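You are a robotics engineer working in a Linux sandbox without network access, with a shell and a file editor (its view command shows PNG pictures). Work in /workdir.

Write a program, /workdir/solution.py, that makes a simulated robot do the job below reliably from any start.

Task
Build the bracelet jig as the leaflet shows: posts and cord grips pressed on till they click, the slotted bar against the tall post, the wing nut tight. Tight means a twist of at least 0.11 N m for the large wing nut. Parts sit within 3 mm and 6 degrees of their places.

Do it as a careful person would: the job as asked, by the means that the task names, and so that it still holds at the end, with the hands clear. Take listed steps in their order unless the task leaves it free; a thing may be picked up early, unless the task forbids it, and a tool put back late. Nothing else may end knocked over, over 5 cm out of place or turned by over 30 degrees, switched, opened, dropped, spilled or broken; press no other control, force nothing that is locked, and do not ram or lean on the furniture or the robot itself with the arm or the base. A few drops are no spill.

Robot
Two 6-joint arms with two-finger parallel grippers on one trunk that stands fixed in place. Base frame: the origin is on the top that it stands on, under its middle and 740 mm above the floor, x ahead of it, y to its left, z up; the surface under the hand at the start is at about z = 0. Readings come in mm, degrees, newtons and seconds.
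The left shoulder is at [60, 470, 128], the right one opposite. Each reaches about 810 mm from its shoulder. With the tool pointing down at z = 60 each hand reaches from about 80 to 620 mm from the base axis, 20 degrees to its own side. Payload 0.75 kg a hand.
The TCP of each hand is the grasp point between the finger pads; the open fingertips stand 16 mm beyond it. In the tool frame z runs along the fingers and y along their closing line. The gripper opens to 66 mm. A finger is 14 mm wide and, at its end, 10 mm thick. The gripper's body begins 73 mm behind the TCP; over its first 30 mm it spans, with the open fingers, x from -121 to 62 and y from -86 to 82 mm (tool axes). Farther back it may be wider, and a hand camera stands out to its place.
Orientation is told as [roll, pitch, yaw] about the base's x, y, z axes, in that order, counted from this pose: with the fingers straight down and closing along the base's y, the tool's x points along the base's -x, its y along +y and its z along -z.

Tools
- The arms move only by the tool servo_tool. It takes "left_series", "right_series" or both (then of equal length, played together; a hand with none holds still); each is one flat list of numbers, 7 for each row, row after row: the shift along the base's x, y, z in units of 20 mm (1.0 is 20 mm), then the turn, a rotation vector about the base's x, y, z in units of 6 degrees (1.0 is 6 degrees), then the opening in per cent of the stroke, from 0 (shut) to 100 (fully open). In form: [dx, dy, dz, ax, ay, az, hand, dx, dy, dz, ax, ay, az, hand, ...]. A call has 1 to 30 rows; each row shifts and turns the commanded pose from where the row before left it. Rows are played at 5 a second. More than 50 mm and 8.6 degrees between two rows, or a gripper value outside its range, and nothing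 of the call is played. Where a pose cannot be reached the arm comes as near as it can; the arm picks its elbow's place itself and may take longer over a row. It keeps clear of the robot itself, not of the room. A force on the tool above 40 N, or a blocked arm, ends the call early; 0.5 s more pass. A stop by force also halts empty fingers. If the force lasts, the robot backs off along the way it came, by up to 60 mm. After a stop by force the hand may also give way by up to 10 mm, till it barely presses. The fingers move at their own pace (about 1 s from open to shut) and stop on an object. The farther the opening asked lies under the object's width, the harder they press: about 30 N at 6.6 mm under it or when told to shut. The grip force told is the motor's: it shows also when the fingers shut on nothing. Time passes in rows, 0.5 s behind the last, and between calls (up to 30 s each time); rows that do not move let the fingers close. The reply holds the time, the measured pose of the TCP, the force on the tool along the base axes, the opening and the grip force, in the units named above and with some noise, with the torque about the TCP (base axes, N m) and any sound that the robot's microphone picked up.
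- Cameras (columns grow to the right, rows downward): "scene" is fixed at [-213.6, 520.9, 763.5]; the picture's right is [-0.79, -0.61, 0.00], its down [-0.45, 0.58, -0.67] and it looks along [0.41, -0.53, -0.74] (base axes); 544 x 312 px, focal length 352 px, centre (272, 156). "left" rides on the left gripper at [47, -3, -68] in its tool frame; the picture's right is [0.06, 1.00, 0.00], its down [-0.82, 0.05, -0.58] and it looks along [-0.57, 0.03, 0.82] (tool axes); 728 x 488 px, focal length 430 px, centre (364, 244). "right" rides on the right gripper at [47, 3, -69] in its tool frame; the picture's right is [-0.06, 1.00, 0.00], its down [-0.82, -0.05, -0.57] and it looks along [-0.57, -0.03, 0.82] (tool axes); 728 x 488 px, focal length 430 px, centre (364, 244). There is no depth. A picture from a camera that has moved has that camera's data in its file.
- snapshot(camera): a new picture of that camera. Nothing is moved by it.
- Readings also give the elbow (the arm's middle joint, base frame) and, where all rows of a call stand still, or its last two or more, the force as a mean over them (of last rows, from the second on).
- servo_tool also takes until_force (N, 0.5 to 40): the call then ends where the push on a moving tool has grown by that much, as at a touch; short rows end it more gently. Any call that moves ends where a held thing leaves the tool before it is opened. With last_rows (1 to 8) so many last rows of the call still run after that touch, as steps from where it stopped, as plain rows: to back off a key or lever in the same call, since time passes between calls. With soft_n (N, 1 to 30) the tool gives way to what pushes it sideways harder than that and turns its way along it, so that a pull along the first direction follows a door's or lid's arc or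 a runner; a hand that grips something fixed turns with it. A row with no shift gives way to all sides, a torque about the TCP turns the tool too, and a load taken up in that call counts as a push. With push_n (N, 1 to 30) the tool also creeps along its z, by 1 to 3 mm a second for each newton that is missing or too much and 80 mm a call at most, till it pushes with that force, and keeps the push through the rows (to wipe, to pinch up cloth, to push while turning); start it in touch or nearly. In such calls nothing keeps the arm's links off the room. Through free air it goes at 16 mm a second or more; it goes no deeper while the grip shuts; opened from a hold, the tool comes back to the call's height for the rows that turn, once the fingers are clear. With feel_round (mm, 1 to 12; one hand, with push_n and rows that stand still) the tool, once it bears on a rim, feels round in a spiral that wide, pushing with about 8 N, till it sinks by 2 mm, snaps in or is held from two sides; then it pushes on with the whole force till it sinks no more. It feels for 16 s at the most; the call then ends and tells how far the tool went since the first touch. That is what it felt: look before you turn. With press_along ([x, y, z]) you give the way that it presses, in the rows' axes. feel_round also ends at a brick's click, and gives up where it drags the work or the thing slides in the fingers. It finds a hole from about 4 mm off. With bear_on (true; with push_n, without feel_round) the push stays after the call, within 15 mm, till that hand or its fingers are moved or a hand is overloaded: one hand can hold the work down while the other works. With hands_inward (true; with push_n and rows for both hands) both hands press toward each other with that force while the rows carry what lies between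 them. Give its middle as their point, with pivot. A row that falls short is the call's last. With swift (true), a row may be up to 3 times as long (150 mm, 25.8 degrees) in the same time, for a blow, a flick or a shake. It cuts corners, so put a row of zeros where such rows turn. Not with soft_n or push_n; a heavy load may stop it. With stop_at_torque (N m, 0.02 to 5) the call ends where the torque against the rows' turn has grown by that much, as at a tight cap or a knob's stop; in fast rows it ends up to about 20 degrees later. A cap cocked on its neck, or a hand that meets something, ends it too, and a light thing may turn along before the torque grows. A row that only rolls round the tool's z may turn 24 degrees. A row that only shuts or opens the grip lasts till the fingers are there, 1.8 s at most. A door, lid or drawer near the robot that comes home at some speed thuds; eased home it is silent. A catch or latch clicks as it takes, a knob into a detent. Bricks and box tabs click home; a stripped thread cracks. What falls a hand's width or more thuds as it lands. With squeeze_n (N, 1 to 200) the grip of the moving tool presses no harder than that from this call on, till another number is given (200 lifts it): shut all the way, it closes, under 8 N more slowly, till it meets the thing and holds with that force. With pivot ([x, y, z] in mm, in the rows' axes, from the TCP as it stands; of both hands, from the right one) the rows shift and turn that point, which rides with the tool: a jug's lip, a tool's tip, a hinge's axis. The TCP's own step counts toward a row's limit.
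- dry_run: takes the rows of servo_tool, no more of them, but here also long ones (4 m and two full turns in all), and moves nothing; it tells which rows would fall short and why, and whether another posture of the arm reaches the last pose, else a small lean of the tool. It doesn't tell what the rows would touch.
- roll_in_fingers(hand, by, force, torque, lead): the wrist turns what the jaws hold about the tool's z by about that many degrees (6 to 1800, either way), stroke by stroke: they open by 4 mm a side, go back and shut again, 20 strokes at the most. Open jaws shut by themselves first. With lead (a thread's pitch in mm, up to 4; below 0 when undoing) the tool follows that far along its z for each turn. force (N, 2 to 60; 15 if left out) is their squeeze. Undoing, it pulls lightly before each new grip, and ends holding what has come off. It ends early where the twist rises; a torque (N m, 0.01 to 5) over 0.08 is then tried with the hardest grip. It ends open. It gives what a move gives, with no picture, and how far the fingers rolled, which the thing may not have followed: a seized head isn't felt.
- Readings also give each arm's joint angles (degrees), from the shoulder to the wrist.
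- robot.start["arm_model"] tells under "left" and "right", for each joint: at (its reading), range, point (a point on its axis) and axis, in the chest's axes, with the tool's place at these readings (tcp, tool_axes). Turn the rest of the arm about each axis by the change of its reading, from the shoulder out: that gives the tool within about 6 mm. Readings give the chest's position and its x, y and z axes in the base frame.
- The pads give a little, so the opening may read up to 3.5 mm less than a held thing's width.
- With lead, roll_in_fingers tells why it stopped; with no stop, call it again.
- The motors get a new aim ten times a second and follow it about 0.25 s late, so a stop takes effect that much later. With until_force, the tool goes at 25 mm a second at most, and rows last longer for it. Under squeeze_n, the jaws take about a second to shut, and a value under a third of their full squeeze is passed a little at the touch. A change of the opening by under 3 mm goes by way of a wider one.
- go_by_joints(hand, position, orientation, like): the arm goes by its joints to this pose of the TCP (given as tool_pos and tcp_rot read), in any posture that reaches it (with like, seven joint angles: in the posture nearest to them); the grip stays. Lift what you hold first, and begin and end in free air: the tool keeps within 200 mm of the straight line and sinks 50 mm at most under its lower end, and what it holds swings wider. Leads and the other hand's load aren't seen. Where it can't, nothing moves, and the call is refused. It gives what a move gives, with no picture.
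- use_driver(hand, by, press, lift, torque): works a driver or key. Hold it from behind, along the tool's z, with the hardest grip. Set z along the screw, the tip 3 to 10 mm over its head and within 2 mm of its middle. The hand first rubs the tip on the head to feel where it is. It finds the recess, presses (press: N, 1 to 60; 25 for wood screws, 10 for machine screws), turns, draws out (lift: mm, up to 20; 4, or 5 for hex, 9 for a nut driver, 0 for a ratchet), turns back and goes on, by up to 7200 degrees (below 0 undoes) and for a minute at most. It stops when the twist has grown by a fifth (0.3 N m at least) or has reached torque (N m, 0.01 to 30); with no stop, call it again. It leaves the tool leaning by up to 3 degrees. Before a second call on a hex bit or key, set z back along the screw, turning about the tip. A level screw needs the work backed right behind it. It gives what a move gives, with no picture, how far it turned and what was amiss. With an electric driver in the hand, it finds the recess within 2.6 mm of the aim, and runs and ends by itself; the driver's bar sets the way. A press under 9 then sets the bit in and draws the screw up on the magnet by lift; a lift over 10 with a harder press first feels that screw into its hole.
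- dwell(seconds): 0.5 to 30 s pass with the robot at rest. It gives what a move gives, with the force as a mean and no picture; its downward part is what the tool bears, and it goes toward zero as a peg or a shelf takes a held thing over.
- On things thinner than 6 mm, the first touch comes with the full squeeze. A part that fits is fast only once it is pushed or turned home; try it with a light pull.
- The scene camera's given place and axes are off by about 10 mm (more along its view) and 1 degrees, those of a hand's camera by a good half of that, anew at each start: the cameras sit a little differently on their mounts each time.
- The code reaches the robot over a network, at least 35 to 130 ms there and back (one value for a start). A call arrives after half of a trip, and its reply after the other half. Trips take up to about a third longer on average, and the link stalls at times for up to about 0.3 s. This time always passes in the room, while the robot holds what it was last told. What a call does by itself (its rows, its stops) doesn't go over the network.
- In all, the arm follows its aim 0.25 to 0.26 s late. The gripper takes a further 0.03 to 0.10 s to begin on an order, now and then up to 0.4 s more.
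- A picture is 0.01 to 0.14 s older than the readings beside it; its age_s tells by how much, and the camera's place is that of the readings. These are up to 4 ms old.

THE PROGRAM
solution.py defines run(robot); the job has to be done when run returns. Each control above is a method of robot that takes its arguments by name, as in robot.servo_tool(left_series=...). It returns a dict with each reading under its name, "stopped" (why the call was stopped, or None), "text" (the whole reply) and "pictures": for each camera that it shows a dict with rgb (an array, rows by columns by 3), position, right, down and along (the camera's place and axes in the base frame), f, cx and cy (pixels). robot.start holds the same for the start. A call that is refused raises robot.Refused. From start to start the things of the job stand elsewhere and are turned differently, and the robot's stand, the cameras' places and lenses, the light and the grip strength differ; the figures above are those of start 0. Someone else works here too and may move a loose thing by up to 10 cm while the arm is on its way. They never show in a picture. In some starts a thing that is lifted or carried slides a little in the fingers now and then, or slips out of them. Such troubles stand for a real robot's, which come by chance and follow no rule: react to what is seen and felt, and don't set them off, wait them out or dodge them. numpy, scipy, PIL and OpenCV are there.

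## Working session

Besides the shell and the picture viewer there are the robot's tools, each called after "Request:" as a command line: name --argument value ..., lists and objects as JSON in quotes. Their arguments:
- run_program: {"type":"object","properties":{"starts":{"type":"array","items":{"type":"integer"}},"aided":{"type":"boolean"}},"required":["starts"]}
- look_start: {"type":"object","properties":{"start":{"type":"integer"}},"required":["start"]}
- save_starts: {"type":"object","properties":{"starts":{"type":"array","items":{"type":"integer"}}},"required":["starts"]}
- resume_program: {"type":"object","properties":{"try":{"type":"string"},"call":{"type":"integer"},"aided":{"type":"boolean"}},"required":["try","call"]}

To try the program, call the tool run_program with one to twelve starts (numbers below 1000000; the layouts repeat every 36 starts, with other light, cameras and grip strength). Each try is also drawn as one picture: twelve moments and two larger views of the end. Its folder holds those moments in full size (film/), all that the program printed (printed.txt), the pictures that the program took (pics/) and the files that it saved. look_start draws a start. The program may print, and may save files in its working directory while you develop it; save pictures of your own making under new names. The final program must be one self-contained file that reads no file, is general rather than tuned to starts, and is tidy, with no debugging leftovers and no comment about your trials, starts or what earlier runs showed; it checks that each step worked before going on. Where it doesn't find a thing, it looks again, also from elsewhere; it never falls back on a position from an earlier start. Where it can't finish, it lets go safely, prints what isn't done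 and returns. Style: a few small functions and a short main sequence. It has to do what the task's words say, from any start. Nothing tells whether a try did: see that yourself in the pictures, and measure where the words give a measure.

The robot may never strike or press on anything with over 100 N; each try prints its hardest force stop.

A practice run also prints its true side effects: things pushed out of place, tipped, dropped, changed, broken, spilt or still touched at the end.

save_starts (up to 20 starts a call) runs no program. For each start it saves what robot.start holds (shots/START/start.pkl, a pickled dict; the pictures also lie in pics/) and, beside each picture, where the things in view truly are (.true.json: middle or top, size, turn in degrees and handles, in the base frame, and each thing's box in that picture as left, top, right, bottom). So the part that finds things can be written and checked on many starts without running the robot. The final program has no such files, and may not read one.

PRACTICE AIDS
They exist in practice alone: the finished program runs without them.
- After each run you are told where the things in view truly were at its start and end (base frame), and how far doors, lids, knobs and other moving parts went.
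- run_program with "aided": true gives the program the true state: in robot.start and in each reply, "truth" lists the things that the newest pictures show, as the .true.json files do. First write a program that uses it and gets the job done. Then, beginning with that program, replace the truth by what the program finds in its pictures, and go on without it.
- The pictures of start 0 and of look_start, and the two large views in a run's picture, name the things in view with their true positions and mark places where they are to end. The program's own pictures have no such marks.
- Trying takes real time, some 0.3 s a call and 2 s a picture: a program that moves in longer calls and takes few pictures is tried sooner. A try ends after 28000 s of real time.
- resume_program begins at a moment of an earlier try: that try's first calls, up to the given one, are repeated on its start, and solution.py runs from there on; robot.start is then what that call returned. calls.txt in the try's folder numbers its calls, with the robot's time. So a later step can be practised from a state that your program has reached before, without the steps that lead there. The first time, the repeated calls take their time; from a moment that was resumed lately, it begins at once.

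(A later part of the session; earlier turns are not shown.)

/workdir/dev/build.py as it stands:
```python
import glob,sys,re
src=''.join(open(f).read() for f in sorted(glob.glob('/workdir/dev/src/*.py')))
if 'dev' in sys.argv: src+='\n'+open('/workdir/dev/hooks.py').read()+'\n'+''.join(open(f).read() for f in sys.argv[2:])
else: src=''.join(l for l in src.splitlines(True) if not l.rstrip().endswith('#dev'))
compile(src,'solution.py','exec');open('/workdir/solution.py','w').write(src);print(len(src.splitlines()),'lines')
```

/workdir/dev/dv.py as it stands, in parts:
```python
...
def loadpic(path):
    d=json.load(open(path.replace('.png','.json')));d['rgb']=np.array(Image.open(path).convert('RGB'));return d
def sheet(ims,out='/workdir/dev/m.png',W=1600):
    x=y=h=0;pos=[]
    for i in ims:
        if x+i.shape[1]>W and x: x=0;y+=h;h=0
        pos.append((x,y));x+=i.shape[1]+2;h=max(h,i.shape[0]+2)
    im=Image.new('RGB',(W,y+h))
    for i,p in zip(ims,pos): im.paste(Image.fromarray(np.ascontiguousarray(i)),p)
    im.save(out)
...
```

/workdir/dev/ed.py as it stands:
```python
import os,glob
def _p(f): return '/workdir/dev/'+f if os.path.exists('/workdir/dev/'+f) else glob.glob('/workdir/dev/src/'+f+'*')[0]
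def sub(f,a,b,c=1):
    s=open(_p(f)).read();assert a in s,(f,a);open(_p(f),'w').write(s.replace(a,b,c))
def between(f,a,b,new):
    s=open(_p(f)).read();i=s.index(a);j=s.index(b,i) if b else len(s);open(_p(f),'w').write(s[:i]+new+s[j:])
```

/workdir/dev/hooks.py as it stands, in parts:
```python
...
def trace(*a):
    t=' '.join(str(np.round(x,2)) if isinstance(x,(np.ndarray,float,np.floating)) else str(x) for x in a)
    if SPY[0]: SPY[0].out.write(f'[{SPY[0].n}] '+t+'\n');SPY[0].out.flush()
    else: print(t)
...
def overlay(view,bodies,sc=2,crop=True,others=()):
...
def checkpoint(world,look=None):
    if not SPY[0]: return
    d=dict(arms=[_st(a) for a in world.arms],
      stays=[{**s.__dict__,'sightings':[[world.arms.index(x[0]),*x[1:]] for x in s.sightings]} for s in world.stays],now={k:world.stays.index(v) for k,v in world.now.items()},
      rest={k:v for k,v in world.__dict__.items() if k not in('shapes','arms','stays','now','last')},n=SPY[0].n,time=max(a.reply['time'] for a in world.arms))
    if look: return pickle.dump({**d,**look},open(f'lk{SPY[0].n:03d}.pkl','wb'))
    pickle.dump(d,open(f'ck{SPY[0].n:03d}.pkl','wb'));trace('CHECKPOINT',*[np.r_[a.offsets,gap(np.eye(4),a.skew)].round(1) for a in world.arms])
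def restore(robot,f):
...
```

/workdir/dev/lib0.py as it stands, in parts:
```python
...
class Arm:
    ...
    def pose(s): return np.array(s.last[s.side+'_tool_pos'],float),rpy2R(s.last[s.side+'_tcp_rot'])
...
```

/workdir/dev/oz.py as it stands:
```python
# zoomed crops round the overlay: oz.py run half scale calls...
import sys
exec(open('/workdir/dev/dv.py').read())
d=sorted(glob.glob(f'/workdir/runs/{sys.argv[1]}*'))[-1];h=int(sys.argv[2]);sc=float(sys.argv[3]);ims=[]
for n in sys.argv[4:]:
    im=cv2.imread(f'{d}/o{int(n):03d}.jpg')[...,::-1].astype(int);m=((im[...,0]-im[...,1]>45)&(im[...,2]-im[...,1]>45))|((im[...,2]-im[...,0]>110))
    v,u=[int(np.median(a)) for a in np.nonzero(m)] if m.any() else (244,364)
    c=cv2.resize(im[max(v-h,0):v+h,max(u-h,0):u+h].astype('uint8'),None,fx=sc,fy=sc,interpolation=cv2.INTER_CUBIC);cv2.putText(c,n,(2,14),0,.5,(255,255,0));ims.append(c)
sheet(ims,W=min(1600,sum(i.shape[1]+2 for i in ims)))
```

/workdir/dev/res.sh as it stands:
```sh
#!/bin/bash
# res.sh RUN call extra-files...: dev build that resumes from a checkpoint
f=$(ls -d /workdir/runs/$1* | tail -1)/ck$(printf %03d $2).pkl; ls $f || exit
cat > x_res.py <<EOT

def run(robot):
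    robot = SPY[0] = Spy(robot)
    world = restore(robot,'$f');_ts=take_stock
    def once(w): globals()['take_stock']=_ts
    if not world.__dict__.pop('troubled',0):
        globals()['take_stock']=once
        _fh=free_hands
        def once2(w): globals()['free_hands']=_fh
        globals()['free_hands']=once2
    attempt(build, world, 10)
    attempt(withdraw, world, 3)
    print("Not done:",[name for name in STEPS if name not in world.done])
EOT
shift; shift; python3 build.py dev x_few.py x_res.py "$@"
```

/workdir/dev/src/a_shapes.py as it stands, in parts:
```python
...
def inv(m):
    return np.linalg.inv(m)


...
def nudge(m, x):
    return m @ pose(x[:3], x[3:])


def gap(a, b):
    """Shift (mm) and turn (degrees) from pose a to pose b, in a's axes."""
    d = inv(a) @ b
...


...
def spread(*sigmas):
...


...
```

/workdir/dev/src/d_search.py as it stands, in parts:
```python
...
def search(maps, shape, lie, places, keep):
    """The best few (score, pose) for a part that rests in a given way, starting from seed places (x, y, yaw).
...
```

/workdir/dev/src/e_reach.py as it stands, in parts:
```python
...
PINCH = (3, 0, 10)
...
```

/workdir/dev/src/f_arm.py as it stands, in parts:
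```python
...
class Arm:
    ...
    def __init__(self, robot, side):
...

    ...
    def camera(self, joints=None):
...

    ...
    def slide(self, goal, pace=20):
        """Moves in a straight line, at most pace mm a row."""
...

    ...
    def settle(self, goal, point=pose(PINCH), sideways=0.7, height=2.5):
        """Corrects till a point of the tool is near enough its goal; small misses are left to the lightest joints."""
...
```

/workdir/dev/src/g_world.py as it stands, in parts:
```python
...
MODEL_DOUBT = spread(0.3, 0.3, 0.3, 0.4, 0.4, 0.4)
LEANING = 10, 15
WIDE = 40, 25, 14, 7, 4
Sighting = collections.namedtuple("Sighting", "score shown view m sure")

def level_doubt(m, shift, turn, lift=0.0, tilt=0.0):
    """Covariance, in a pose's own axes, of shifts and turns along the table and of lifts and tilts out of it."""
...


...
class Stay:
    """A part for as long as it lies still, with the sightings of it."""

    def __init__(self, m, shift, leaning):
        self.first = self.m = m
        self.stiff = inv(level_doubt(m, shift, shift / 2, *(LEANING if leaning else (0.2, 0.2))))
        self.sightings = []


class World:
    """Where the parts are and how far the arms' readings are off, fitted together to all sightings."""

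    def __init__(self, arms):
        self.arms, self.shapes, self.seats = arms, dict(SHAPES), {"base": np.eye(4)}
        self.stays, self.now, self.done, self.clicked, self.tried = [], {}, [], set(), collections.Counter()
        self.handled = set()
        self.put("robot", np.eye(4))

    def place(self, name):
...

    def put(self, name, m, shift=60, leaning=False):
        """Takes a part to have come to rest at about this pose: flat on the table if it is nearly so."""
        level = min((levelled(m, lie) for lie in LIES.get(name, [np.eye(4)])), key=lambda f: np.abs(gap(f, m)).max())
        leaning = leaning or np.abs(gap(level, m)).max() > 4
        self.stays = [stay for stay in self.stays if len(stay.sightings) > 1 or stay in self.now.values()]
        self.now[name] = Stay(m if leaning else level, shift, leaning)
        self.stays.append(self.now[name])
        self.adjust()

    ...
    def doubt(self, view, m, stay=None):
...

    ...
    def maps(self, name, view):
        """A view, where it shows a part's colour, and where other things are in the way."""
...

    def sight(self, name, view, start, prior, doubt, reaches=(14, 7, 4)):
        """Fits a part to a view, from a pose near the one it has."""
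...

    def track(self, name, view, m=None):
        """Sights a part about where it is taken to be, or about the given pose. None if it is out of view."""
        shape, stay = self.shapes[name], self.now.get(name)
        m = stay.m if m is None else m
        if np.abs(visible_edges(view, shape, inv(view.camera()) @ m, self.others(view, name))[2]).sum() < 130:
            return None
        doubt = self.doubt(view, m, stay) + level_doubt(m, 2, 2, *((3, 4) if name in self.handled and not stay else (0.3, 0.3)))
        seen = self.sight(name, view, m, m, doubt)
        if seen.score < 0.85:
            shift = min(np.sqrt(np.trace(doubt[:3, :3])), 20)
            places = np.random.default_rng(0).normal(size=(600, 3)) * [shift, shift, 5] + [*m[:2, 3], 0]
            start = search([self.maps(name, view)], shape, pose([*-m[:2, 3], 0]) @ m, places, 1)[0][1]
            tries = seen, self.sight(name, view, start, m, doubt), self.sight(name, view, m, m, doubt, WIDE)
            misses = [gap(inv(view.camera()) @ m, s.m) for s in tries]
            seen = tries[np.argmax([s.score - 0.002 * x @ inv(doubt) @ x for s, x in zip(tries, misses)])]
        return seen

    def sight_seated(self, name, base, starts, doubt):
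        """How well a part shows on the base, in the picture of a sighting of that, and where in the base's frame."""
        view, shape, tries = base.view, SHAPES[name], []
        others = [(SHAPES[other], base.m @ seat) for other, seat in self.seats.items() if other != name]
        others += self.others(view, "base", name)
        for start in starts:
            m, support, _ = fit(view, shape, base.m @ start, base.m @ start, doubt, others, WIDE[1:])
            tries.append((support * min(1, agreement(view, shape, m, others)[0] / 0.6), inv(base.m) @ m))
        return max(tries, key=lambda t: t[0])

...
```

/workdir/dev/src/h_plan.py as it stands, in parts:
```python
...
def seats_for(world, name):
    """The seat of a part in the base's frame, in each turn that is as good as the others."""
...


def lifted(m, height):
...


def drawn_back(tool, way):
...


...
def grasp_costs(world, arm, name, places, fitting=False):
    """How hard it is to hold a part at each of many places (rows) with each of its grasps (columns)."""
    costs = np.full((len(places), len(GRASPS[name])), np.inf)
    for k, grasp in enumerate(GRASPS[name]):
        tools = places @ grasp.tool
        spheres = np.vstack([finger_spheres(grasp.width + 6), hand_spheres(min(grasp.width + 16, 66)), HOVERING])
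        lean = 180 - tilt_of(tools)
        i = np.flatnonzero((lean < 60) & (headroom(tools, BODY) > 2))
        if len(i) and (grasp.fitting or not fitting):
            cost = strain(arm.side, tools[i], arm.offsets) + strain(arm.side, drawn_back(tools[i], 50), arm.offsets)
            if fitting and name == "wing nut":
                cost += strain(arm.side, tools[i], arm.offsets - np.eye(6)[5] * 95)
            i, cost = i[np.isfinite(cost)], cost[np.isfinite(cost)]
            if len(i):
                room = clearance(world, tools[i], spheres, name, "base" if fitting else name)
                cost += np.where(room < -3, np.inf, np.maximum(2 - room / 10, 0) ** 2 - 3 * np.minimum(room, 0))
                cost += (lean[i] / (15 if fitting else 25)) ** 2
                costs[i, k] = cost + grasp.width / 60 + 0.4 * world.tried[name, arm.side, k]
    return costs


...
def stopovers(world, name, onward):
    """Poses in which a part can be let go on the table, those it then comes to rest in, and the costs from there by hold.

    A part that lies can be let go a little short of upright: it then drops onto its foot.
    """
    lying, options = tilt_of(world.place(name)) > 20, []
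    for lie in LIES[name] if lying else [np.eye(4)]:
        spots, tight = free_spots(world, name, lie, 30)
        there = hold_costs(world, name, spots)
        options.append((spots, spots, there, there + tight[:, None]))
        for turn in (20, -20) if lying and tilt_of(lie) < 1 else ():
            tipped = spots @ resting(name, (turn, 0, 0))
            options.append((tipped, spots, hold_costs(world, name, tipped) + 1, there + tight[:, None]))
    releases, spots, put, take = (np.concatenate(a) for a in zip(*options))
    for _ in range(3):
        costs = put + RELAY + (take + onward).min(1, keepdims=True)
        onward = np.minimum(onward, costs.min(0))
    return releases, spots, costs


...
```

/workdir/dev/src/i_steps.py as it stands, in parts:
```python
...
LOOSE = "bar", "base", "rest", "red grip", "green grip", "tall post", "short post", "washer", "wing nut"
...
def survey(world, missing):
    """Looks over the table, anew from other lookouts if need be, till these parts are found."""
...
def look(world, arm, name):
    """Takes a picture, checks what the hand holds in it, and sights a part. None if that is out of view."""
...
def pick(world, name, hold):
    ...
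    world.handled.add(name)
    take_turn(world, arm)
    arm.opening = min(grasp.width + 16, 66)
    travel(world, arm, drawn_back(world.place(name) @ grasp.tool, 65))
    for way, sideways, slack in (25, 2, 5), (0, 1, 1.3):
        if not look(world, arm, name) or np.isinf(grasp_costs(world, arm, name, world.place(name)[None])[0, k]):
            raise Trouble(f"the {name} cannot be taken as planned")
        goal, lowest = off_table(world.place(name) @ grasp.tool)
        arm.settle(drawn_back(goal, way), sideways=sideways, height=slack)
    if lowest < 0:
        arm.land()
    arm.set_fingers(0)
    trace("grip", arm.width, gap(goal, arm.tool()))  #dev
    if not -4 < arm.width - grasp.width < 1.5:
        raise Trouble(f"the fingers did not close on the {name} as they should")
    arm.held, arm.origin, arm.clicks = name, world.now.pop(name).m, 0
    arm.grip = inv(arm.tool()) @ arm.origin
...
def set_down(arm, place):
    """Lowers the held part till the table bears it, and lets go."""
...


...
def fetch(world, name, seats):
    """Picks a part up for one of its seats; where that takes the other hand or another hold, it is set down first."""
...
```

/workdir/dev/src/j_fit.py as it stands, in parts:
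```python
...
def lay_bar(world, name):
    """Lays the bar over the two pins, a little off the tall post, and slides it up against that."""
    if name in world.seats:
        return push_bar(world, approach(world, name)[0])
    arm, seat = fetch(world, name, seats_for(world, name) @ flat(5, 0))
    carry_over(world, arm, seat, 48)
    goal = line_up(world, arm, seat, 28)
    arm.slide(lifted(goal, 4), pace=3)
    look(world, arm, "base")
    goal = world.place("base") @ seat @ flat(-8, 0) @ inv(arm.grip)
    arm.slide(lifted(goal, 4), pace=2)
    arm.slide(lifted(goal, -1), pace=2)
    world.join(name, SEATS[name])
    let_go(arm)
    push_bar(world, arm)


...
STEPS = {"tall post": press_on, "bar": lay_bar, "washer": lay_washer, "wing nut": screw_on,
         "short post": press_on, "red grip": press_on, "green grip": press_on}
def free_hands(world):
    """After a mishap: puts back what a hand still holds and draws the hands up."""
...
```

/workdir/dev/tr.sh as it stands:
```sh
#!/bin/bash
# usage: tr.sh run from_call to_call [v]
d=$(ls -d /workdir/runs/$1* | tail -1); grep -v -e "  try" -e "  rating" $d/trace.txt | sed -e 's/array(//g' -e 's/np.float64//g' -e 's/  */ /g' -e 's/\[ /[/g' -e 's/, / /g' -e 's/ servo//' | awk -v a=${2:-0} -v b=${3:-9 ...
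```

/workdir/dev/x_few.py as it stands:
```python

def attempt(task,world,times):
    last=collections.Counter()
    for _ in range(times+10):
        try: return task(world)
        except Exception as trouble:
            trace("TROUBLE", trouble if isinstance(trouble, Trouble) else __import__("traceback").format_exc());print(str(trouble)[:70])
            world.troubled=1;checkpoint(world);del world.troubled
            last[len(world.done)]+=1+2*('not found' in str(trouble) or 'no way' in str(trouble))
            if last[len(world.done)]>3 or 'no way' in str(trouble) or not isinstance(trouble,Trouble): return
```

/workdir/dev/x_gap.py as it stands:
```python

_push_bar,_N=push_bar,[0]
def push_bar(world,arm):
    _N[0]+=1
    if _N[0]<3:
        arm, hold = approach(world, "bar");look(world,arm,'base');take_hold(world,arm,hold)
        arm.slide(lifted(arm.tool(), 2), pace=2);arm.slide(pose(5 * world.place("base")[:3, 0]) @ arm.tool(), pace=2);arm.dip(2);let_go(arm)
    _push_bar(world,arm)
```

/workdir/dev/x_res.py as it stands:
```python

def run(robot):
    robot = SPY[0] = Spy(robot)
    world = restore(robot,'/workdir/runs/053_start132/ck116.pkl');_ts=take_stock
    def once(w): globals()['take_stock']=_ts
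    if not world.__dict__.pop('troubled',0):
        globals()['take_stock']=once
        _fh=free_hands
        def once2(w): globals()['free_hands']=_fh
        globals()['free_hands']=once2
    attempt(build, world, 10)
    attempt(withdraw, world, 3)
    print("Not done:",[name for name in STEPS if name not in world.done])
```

View /workdir/dev/m.png

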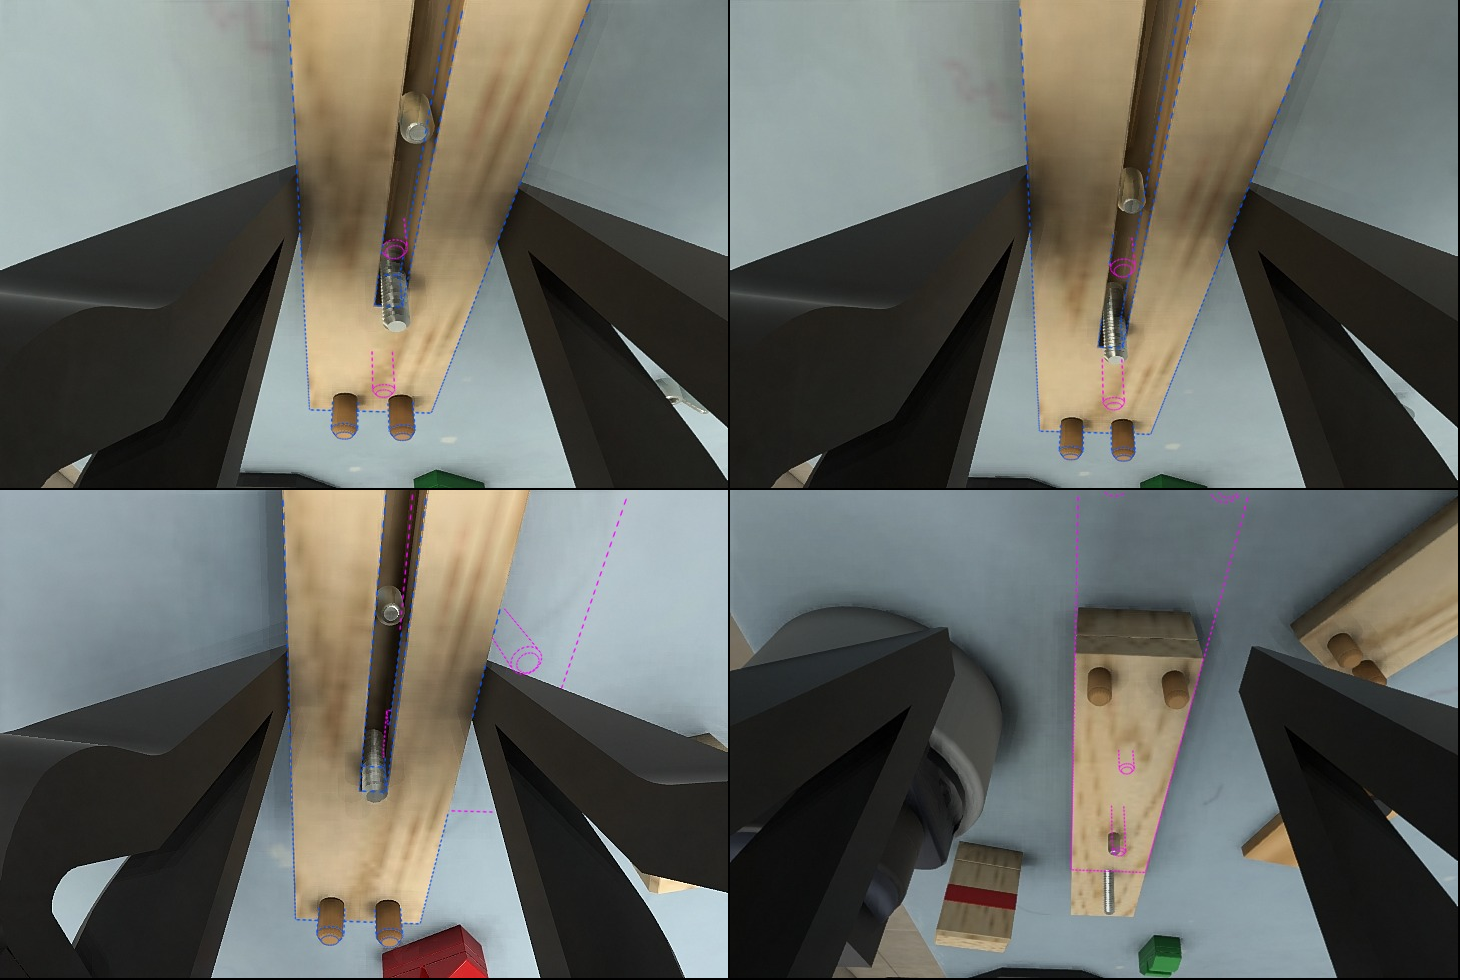

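```bash
cd /workdir/dev; python3 - <<'E'
from ed import *
sub('j_','''    arm.slide(lifted(goal, 4), pace=3)
    look(world, arm, "base")''','''    arm.slide(lifted(goal, 4), pace=3)
    look(world, arm, None)''')
E
for a in "055_start31 223 229" "055_start31 565 590" "055_start30 412 420" "055_start173 125 152"; do echo $a; W=150 ./tr.sh $a | grep -v -e travel -e CHECKP -e None; done;  python3 oz.py 055_start173 70 2.2 149 151 186 295 297
```

```text
055_start31 223 229
[223] look base ([0.89 0.62]) [-3.32 3.69 0.12 -0.5  0.03 1.05]))
[223] truth ruledjigba:[155,63,27]y76t0z[0,54]
[223] SEATED washer 0.92 [-0.03 -0.04 -0.23 -0.16 0.13 0.11]
[223] fetch wing nut inf
[223] via 6.55
[223] shift wing nut 91 [235. 0. 0.] -120.0 0.0
[223] option wing nut right 19 33 170.0 170.0
[227] look wing nut ([0.69 0.87]) [0.84 0.23 -0.13 0.02 0.03 -0.56]))
[227] truth largewingn:[40,-113,8]y123t0z[0,16]
[229] look wing nut ([0.44 0.78]) [0.73 2.6  0.03 0.18 -0.22 0.98]))
[229] truth largewingn:[40,-113,8]y123t0z[0,16]
[229] TROUBLE the wing nut is not where it was
055_start31 565 590
[565] look base ([0.94 0.79]) [0.6  0.12 -0.35 0.25 -0.12 0.11]))
[565] truth ruledjigba:[146,74,27]y74t0z[0,54]
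[565] SEATED red grip 0.98 [0.04 -0.14 -0.48 -0.07 0.03 0.07]
[565] fetch green grip inf
[565] via 8.73
[565] shift green grip 200 [235. 0. 0.] 60.0 0.0
[565] option green grip right 56 24.4 160.0 160.0
[569] look green grip ([0.94 0.98]) [0.92 -0.03 -0.69 0.13 0.01 -0.58]))
[569] truth cordgrip:[120,-18,90]y-106t0z[78,102] cordgrip:[76,-341,12]y150t0z[0,24]
[571] look green grip ([0.94 0.97]) [-0.13 -0.36 -0.82 0.05 0.06 -0.08]))
[571] truth cordgrip:[120,-18,90]y-106t0z[78,102] cordgrip:[76,-341,12]y150t0z[0,24]
[573] grip 23.9 [1.53 -0.29 0.27 0.36 -0.04 -0.05]
[575] held green grip [0.78 0.79 0.79] [-0.1 -0.16 -0.42 -0.28 0.45 0.14]
[575] truth cordgrip:[120,-18,90]y-106t0z[78,102] cordgrip:[75,-343,36]y150t0z[24,48]
[577] held green grip [0.85 0.84 0.85] [0.1 -0.19 -0.03 -0.19 -0.29 -0.11]
[577] truth cordgrip:[120,-18,90]y-106t0z[78,102] cordgrip:[242,4,35]y60t1z[23,47]
[584] look green grip ([0.96 1. ]) [-2.09 -0.06 -1.58 0.  -0.02 0.07]))
[584] truth cordgrip:[120,-18,90]y-106t0z[78,102] cordgrip:[237,1,12]y60t0z[0,24]
[584] fetch green grip 0.81
[584] option green grip left 18 24.4 180.0 179.99
[590] look green grip ([0.13 0.99]) [-69.68 -2.41 -0.23 -0.11 0.04 -6.66]))
[590] truth cordgrip:[120,-18,90]y-106t0z[78,102] cordgrip:[181,-51,12]y53t0z[0,24]
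[590] TROUBLE the green grip is not where it was
055_start30 412 420
[414] look base ([0.95 0.81]) [-0.73 0.03 -0.18 -0.05 0.28 0.18]))
[414] truth ruledjigba:[306,-72,27]y-92t0z[0,54]
[414] SEATED red grip 0.96 [-0.04 -0.09 -0.28 -0.37 0.09 -0.14]
[414] fetch green grip 1.66
[414] option green grip right 19 24.4 170.0 170.0
[418] look green grip ([0.89 1. ]) [2.18 2.49 -0.71 0.58 -0.  -0.22]))
[418] truth cordgrip:[310,23,90]y88t0z[78,102] cordgrip:[2,-332,12]y-139t0z[0,24]
[420] look green grip ([0.11 0.83]) [65.96 -27.14 0.01 -0.03 0.  10.91]))
[420] truth cordgrip:[310,23,90]y88t0z[78,102] cordgrip:[92,-319,12]y-129t0z[0,24]
[420] TROUBLE the green grip is not where it was
055_start173 125 152
[125] held washer [0.79 0.78 0.79] [0.04 -0.03 0.07 -0.26 0.09 0.09]
[125] look base ([0.93 0.28]) [-0.48 -0.35 -0.03 -0.21 -0.08 -0.01]))
[125] truth ruledjigba:[129,-117,27]y-74t0z[0,54] nylonwasher:[140,-156,60]y9t1z[58,62]
[125] miss [0.2 -0.38 -0.4 -0.38 0.22 0.28]
[126] enter washer [-1.01 -1.31 7.95]
[129] look base ([0.92 0.62]) [1.2  -0.96 0.  -0.24 0.03 -0.36]))
[129] truth ruledjigba:[128,-118,27]y-75t0z[0,54]
[129] SEATED washer 0.86 [0.09 0.1 -0.17 -0.5 -0.47 0.15]
[129] fetch wing nut inf
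[129] via 21.33
[129] shift wing nut 98 [204.06 -56.57 6.96] 71.0 101.0
[129] option wing nut right 26 33 100.0 156.32
[132] look wing nut ([0.69 0.98]) [0.02 -0.87 -0.6  0.07 -0.96 0.23]))
[132] truth largewingn:[309,-229,5]y86t101z[-6,17]
[134] look wing nut ([0.71 0.99]) [0.53 -0.32 -0.23 0.14 -0.69 0.15]))
[134] truth largewingn:[309,-229,5]y86t101z[-6,17]
[139] grip 31.6 [-0.71 0.35 0.38 -0.18 -0.4 0.25]
[141] held wing nut [0.79 0.79 0.79] [0.63 -0.54 0.14 -5.12 -1.68 -0.72]
[141] truth largewingn:[307,-230,28]y86t98z[17,40]
[143] held wing nut [0.86 0.85 0.86] [0.06 -0.25 -0.41 0.76 0.4 -0.39]
[143] truth largewingn:[208,-58,34]y60t103z[23,45]
[149] look wing nut ([0.75 0.09]) [6.85 0.68 10.41 -1.56 -7.88 1.58]))
[149] truth largewingn:[216,-60,5]y49t101z[-6,17]
[149] fetch wing nut inf
[149] via 12.16
[149] shift wing nut 96 [210. -30. 0.] -120.0 0.0
[149] option wing nut right 24 33 120.0 137.65
[151] look wing nut ([0.47 0.77]) [0.84 -1.06 2.51 -0.63 -2.4  0.25]))
[151] truth largewingn:[216,-60,5]y49t101z[-6,17]
[151] TROUBLE the wing nut is not where it was
```

View /workdir/dev/m.png

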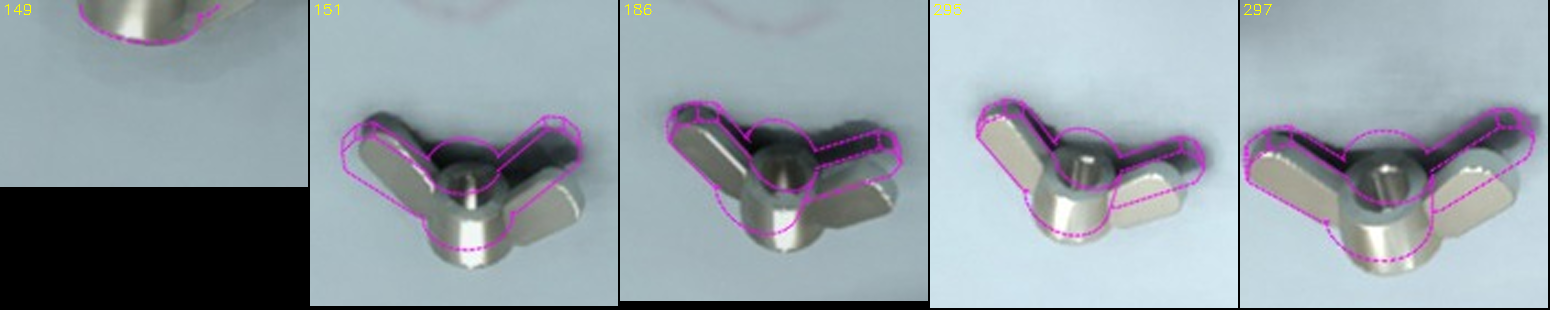

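```bash
cd /workdir/dev; python3 - <<'E'
from ed import *
sub('g_','LEANING = 10, 15\n','LEANING = 10, 15\nROLLING = {"wing nut": spread(0, 0, 0, 0, 0, 15)}\n')
between('g_','    def __init__(self, m, shift, leaning):','class World','''    def __init__(self, m, doubt):
        self.first, self.m, self.stiff, self.sightings = m, m, inv(doubt), []


''')
sub('g_','''        leaning = leaning or np.abs(gap(level, m)).max() > 4
''','''        m, slack = (m, LEANING) if leaning or np.abs(gap(level, m)).max() > 4 else (level, (0.2, 0.2))
''')
sub('g_','Stay(m if leaning else level, shift, leaning)','Stay(m, level_doubt(m, shift, shift / 2, *slack) + ROLLING.get(name, 0))')
between('g_','        seen = self.sight(name, view, m, m, doubt)\n        if seen.score < 0.85','    def sight_seated','''        doubt += ROLLING.get(name, 0)
        seen = self.sight(name, view, m, m, doubt)
        if seen.score < 0.85:
            rng, shift = np.random.default_rng(0), min(np.sqrt(np.trace(doubt[:3, :3])), 20)
            places = rng.normal(size=(600, 3)) * [shift, shift, 5] + [*m[:2, 3], 0]
            starts = [search([self.maps(name, view)], shape, pose([*-m[:2, 3], 0]) @ m, places, 1)[0][1]]
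            if name == "wing nut" and stay:
                scatter = rng.multivariate_normal(np.zeros(6), level_doubt(m, 3, 10) + ROLLING[name], 30)
                starts += [nudge(m, x) for x in scatter]
            tries = [self.sight(name, view, start, m, doubt) for start in starts]
            tries += [seen, self.sight(name, view, m, m, doubt, WIDE)]
            misses = [gap(inv(view.camera()) @ m, s.m) for s in tries]
            seen = tries[np.argmax([s.score - 0.002 * x @ inv(doubt) @ x for s, x in zip(tries, misses)])]
        return seen

''')
sub('h_','for turn in (20, -20) if','for turn in (25, -25) if')
E
cat > t_lk.py <<'E'
# replay looks offline: t_lk.py RUN:call ...
import sys
exec(open('/workdir/dev/dv.py').read())
ims=[]
for arg in sys.argv[1:]:
  r,ns=arg.split(':');d=sorted(glob.glob(f'/workdir/runs/{r}*'))[-1];files=sorted(glob.glob(d+'/pics/*.png'))[3:]
  for n in map(int,ns.split(',')):
    L=pickle.load(open(f'{d}/lk{n:03d}.pkl','rb'));w=restore(None,f'{d}/lk{n:03d}.pkl');a=w.arms[L['side']=='right'];p=loadpic(files[L['pic']-1])
    a.snapshot=lambda:(a.joints,p);got=[];shot=lambda w,v,n,s:got.append((v,s));t=time.time()
    try: look(w,a,L['name'])
    except Trouble as e: print('TROUBLE',e)
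    v,s=got[0];m=w.place(L['name']);print(arg[:14],n,round(time.time()-t,1),m[:3,3],m[2,:3])
    if s: ims.append(cv2.resize(overlay(v,[(w.shapes[L['name']],s.m)],3),(260,200)))
sheet(ims,W=1320)
E
python3 t_lk.py 055_start173:151,186,295,297 055_start31:227,229 053_start137:183,186,221,302
```

```text
look wing nut (array([0.73, 0.92]), array([  0.47,   0.05,  -0.54,  -1.  ,  -5.07, -20.3 ]))
055_start173:1 151 2.9 [216.12 -55.51   7.02] [-0.17  0.97 -0.17]
look wing nut (array([0.75, 0.89]), array([  0.62,   0.66,   0.95,  -0.78,  -3.96, -21.97]))
055_start173:1 186 2.8 [217.16 -56.93   7.11] [-0.2   0.96 -0.18]
look wing nut (array([0.76, 0.99]), array([  1.07,   0.17,  -2.48,  -0.22,  -1.36, -21.11]))
055_start173:1 295 3.3 [229.43  54.66   7.29] [-0.17  0.97 -0.19]
look wing nut (array([0.58, 0.89]), array([ -2.8 ,  -0.66,  -3.92,   3.05,  14.71, -19.99]))
055_start173:1 297 5.4 [229.98  55.73   7.12] [-0.1   0.97 -0.23]
look wing nut (array([0.71, 0.87]), array([ 0.91,  0.13,  0.03,  0.  , -0.01, -0.37]))
055_start31:22 227 1.7 [  36.57 -113.21   -0.  ] [0. 0. 1.]
look wing nut (array([0.59, 0.82]), array([-0.33, -0.29,  0.16,  0.01,  0.05,  0.27]))
055_start31:22 229 2.9 [  36.9  -113.12    0.01] [-0. -0.  1.]
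look wing nut (array([0.73, 0.92]), array([  0.38,   0.01,  -0.46,   0.06,  -4.15, -10.62]))
053_start137:1 183 2.6 [ 304.74 -230.85    7.06] [-0.19  0.96 -0.18]
look wing nut (array([0.72, 0.94]), array([ -0.15,  -0.35,  -0.14,  -0.09,   4.1 , -10.4 ]))
053_start137:1 186 2.6 [ 303.8  -229.92    6.62] [-0.16  0.97 -0.2 ]
look wing nut (array([0.73, 0.95]), array([ 0.27,  0.32, -0.2 ,  2.52, -2.15, -0.4 ]))
053_start137:1 221 2.7 [ 304.55 -230.83    6.96] [-0.18  0.96 -0.19]
look wing nut (array([0.67, 0.97]), array([-0.07, -2.04, -2.21,  0.96, -1.21,  2.19]))
053_start137:1 302 4.5 [ 296.46 -231.      6.39] [-0.15  0.93 -0.34]
```

View /workdir/dev/m.png

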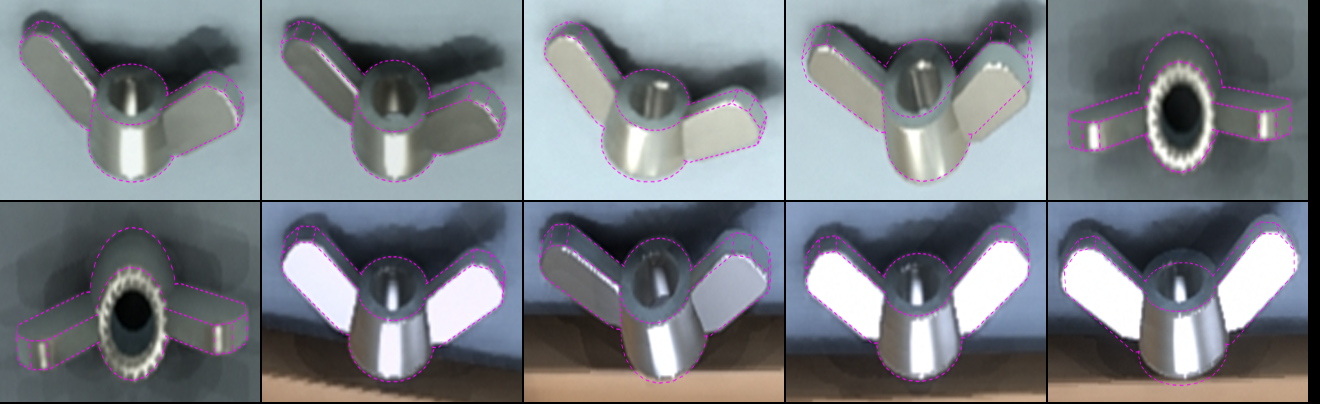

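```bash
cd /workdir/dev; ./res.sh 055_start173 129 x_gap.py; python3 t_ref.py 055_start173 28 "wing nut" | tail -4
```

```text
/workdir/runs/055_start173/ck129.pkl
1674 lines
True 7.585301399230957
[ 311.66 -231.41    5.63] 100.99757342379434 74.34066112307534
4.247977974180658 inf 20.72664064237243 7.231545448303223
98 33 [ 0.   10.02 11.25] 23.363990553907513 [178.14 -90.     6.96] 101.0 23.677671329100434
```

Request:
resume_program --try "055_start173" --call 129 --aided true

```text
start 173: the program ran to its end; ended at 723 s after 111 calls; force stops 0; side effects: none; picture: runs/056_start173/film.png
truly, at the start (base frame, mm): ruled jig base middle [90.0, -50.0, 27.0], turned -90.0 degrees; slotted jig bar middle [232.0, 2.0, 12.0], turned 157.0 degrees; nylon washer middle [282.0, -185.0, 18.0], turned -113.0 degrees; tall jig post middle [53.0, -252.0, 29.0], turned 129.0 degrees; large wing nut middle [309.0, -229.0, 5.0], turned 86.0 degrees; short jig post middle [127.0, 104.0, 23.0], turned 14.0 degrees; cord grip middle [199.0, 273.0, 12.0], turned 62.0 degrees; cord grip middle [118.0, -291.0, 12.0], turned -14.0 degrees; jig leaflet middle [491.0, -135.0, 133.0], turned -81.0 degrees; hardware rest middle [271.0, -210.0, 8.0], turned -113.0 degrees; masking tape roll middle [570.0, 350.0, 12.0], turned -90.0 degrees
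truly, at the end (base frame, mm): ruled jig base middle [129.0, -114.0, 27.0], turned -74.0 degrees; slotted jig bar middle [135.0, -120.0, 64.0], turned -75.0 degrees; nylon washer middle [141.0, -152.0, 66.0], turned 11.0 degrees; tall jig post middle [114.0, -54.0, 39.0], turned 80.0 degrees; large wing nut middle [309.0, -231.0, 5.0], turned 87.0 degrees; short jig post middle [127.0, 104.0, 23.0], turned 14.0 degrees; cord grip middle [199.0, 273.0, 12.0], turned 62.0 degrees; cord grip middle [118.0, -291.0, 12.0], turned -14.0 degrees; hardware rest middle [262.0, -211.0, 8.0], turned -110.0 degrees; masking tape roll middle [570.0, 350.0, 12.0], turned -90.0 degrees; jig leaflet middle [491.0, -135.0, 133.0], turned -81.0 degrees
the fingers did not close on the wing nut as they should
not found: base
Not done: ['wing nut', 'short post', 'red grip', 'green grip']
```

```bash
cd /workdir/dev; W=200 ./tr.sh 056_start173 129 150 v | head -40; tail -3 ../runs/056_start173/calls.txt; sed -n 126,135p ../runs/056_start173/calls.txt;  sed -n 126,135p ../runs/055_start173/calls.txt
```

```text
[129] CHECKPOINT [-0.6 0.7 -0.8 0.4 -2.2 1.4 -0. -0. -0. 0.2 -0.5 0.1] [-0.9 0. -0.1 0.4 -0.1 -1.1 -0. -0.1 0.1 -0.1 -0.5 -0.1]
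[129] workplace 7.52 11.77 916
[129] fetch wing nut inf
[129] via 20.73
[129] shift wing nut 98 [204.06 -56.57 6.96] 71.0 101.0
[129] option wing nut right 26 33 100.0 156.32
[129] travel right [341.81 -220.16 74. ] 18
 #130 r n30 d[198.2 -63.6 -38.3] -> [336.9 -218.3 73.2] [12.6 -23.5 171.4] F[-7.2 -6.3 -1.2] Tz-0.01 w49.5 
 #131 r n2 d[0. 0. 0.] -> [337.0 -218.2 73.2] [12.5 -23.5 171.4] F[-7.1 -4.8 -0.5] Tz-0.02 w49.5 
[132] look wing nut ([0.71 1. ]) [0.37 -0.94 -0.67 0.07 -0.91 0.32]))
[132] truth largewingn:[309,-229,5]y86t101z[-6,17]
 #133 r n6 d[-21. -11.8 -28.7] -> [316.8 -230.4 39.7] [1.3 -23.2 175.8] F[8.9 6.5 -2.8] Tz0.11 w49.5 
 #134 r n5 d[-0.6 0.2 0. ] -> [316.7 -230.3 39.8] [1.3 -23.2 175.8] F[8.2 4.8 -1.5] Tz0.11 w49.5 
 #135 r n5 d[-0.2 -0.1 0.1] -> [316.6 -230.4 39.9] [1.3 -23.2 175.8] F[8.2 5.4 -2.1] Tz0.1 w49.5 
 #136 r n5 d[-0.2 -0.1 0.1] -> [316.3 -230.5 40.0] [1.6 -23.1 175.6] F[6.2 4.2 -2.7] Tz-0.05 w49.5 
 #137 r n5 d[-0.2 -0.1 0.1] -> [316.2 -230.3 40.1] [1.6 -23.0 175.7] F[6.1 3.8 -3.7] Tz-0.02 w49.5 
 #138 r n5 d[-0.1 -0.2 0.1] -> [316.8 -230.4 41.1] [1.4 -22.5 175.7] F[7.8 5.8 -2.8] Tz0.04 w49.5 
 #139 r n5 d[-0. -0.1 0.1] -> [316.6 -230.5 41.1] [1.4 -22.5 175.7] F[9.2 5.3 -2.4] Tz0.05 w49.5 
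 #140 r n5 d[-0. -0.1 0.1] -> [316.4 -230.5 41.2] [1.4 -22.5 175.7] F[6.9 4.7 -1.8] Tz0.04 w49.5 
[141] look wing nut ([0.71 0.98]) [0.19 -0.25 0.38 0.15 -0.97 0.13]))
[141] truth largewingn:[309,-229,5]y86t101z[-6,17]
 #142 r n6 d[-10.3 -0.5 -29.6] -> [309.1 -230.2 21.3] [1.1 -22.1 175.3] F[3.6 1.0 8.4] Tz0.07 w48.9 
 #143 r n5 d[0.3 0.1 1.7] -> [309.1 -230.2 21.2] [1.1 -22.0 175.3] F[7.0 2.5 8.3] Tz0.01 w49.0 
 #144 r n5 d[-0.1 0.1 0.4] -> [309.1 -230.3 21.3] [1.1 -21.9 175.4] F[5.8 2.4 5.5] Tz0.01 w49.2 
 #145 r n7 d[0.9 -0.2 4.6] -> [305.0 -231.7 23.6] [1.5 -24.0 175.3] F[-3.8 -3.3 1.0] Tz0.04 w49.1 
 #146 r n9 d[-2.3 -1.7 -9.2] -> [304.4 -231.0 20.7] [1.1 -24.8 176.2] F[-4.6 -3.8 11.1] Tz0.04 w48.5 
 #147 r n9 d[-1.2 -0.8 -4.3] -> [304.6 -231.0 20.4] [0.9 -25.5 176.5] F[-5.8 -5.5 19.1] Tz0.01 w48.8 
 #148 r n7 d[-1.3 1.7 12.5] -> [300.4 -232.5 21.9] [1.4 -27.7 176.2] F[-7.1 -4.3 0.7] Tz0.0 w49.3 
 #149 r n5 d[-0. 0. 0.] -> [300.6 -232.0 22.1] [0.9 -27.8 176.7] F[-3.0 -1.5 0.9] Tz-0.02 w0.0 
[149] grip 0.0 [-12.17 2.91 -0.13 -0.63 -7.15 -1.59]
[149] TROUBLE the fingers did not close on the wing nut as they should
[149] CHECKPOINT [-0.6 0.7 -0.8 0.4 -2.2 1.4 -0. -0. -0. 0.2 -0.5 0.1] [-0.9 -0. -0. 0.5 -0.1 -1.1 -0.2 -0. 0. -0.1 -0.5 -0.1]
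 #150 l n5 d[-0. -0. 0.] -> [257.7 469.2 240.4] [-0.3 -0.4 0.2] F[0.3 -0.5 -0.1] Tz-0.02 w65.6 
238 714.1 s servo_tool
239 720.7 s servo_tool
240 723.3 s servo_tool
126 297.9 s servo_tool
127 299.9 s servo_tool
128 301.9 s servo_tool
129 302.1 s snapshot
130 327.3 s servo_tool
131 328.3 s servo_tool
132 328.4 s snapshot
133 333.4 s servo_tool
134 335.0 s servo_tool
135 336.6 s servo_tool
126 298.8 s servo_tool
127 301.6 s servo_tool
128 303.6 s servo_tool
129 303.8 s snapshot
130 318.0 s servo_tool
131 319.0 s servo_tool
132 319.1 s snapshot
133 321.9 s servo_tool
134 322.0 s snapshot
135 324.3 s servo_tool
```

View /workdir/runs/056_start173/film.png

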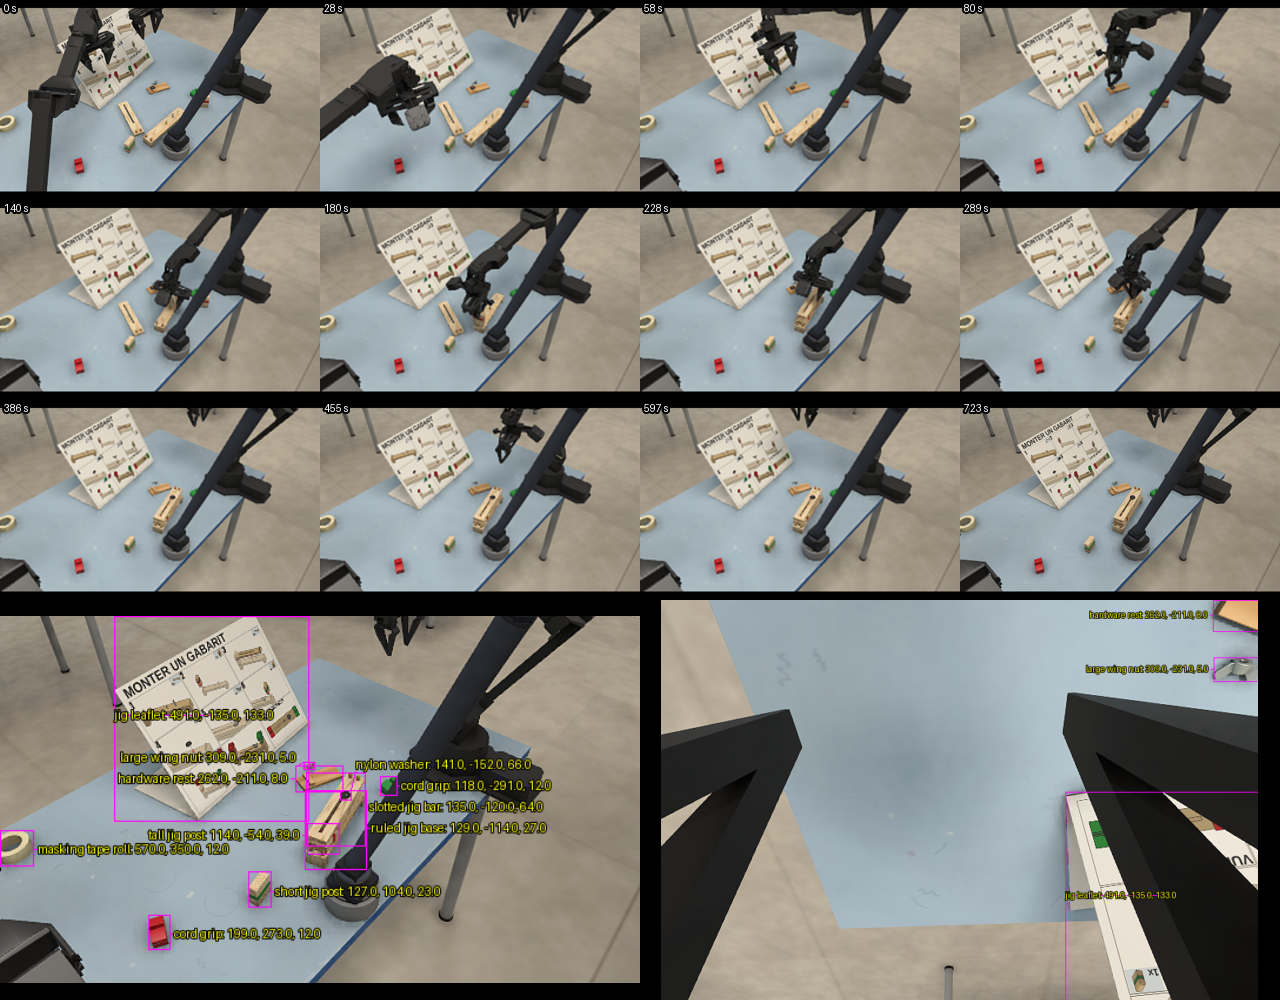

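```bash
cd /workdir/dev; python3 - <<'E'
from ed import *
sub('h_','''                cost += (lean[i] / (15 if fitting else 25)) ** 2
''','''                cost += (lean[i] / np.where(fitting | (tools[i, 2] @ [*PINCH, 1] < 8), 15, 25)) ** 2
''')
sub('i_','''        arm.settle(drawn_back(goal, way), sideways=sideways, height=slack)''','''        arm.settle(lifted(drawn_back(goal, way), 4 * (lowest < 0)), sideways=sideways, height=slack)''')
E
cat > x_nut.py <<'E'

def build(world):
    free_hands(world)
    survey(world, LOOSE if 'base' not in world.now else ['wing nut'])
    checkpoint(world)
    arm,seat=fetch(world,'wing nut',seats_for(world,'wing nut'))
    set_down(arm,arm.origin);world.done+=list(STEPS)
E
python3 build.py dev x_few.py x_nut.py
```

```text
1660 lines
```

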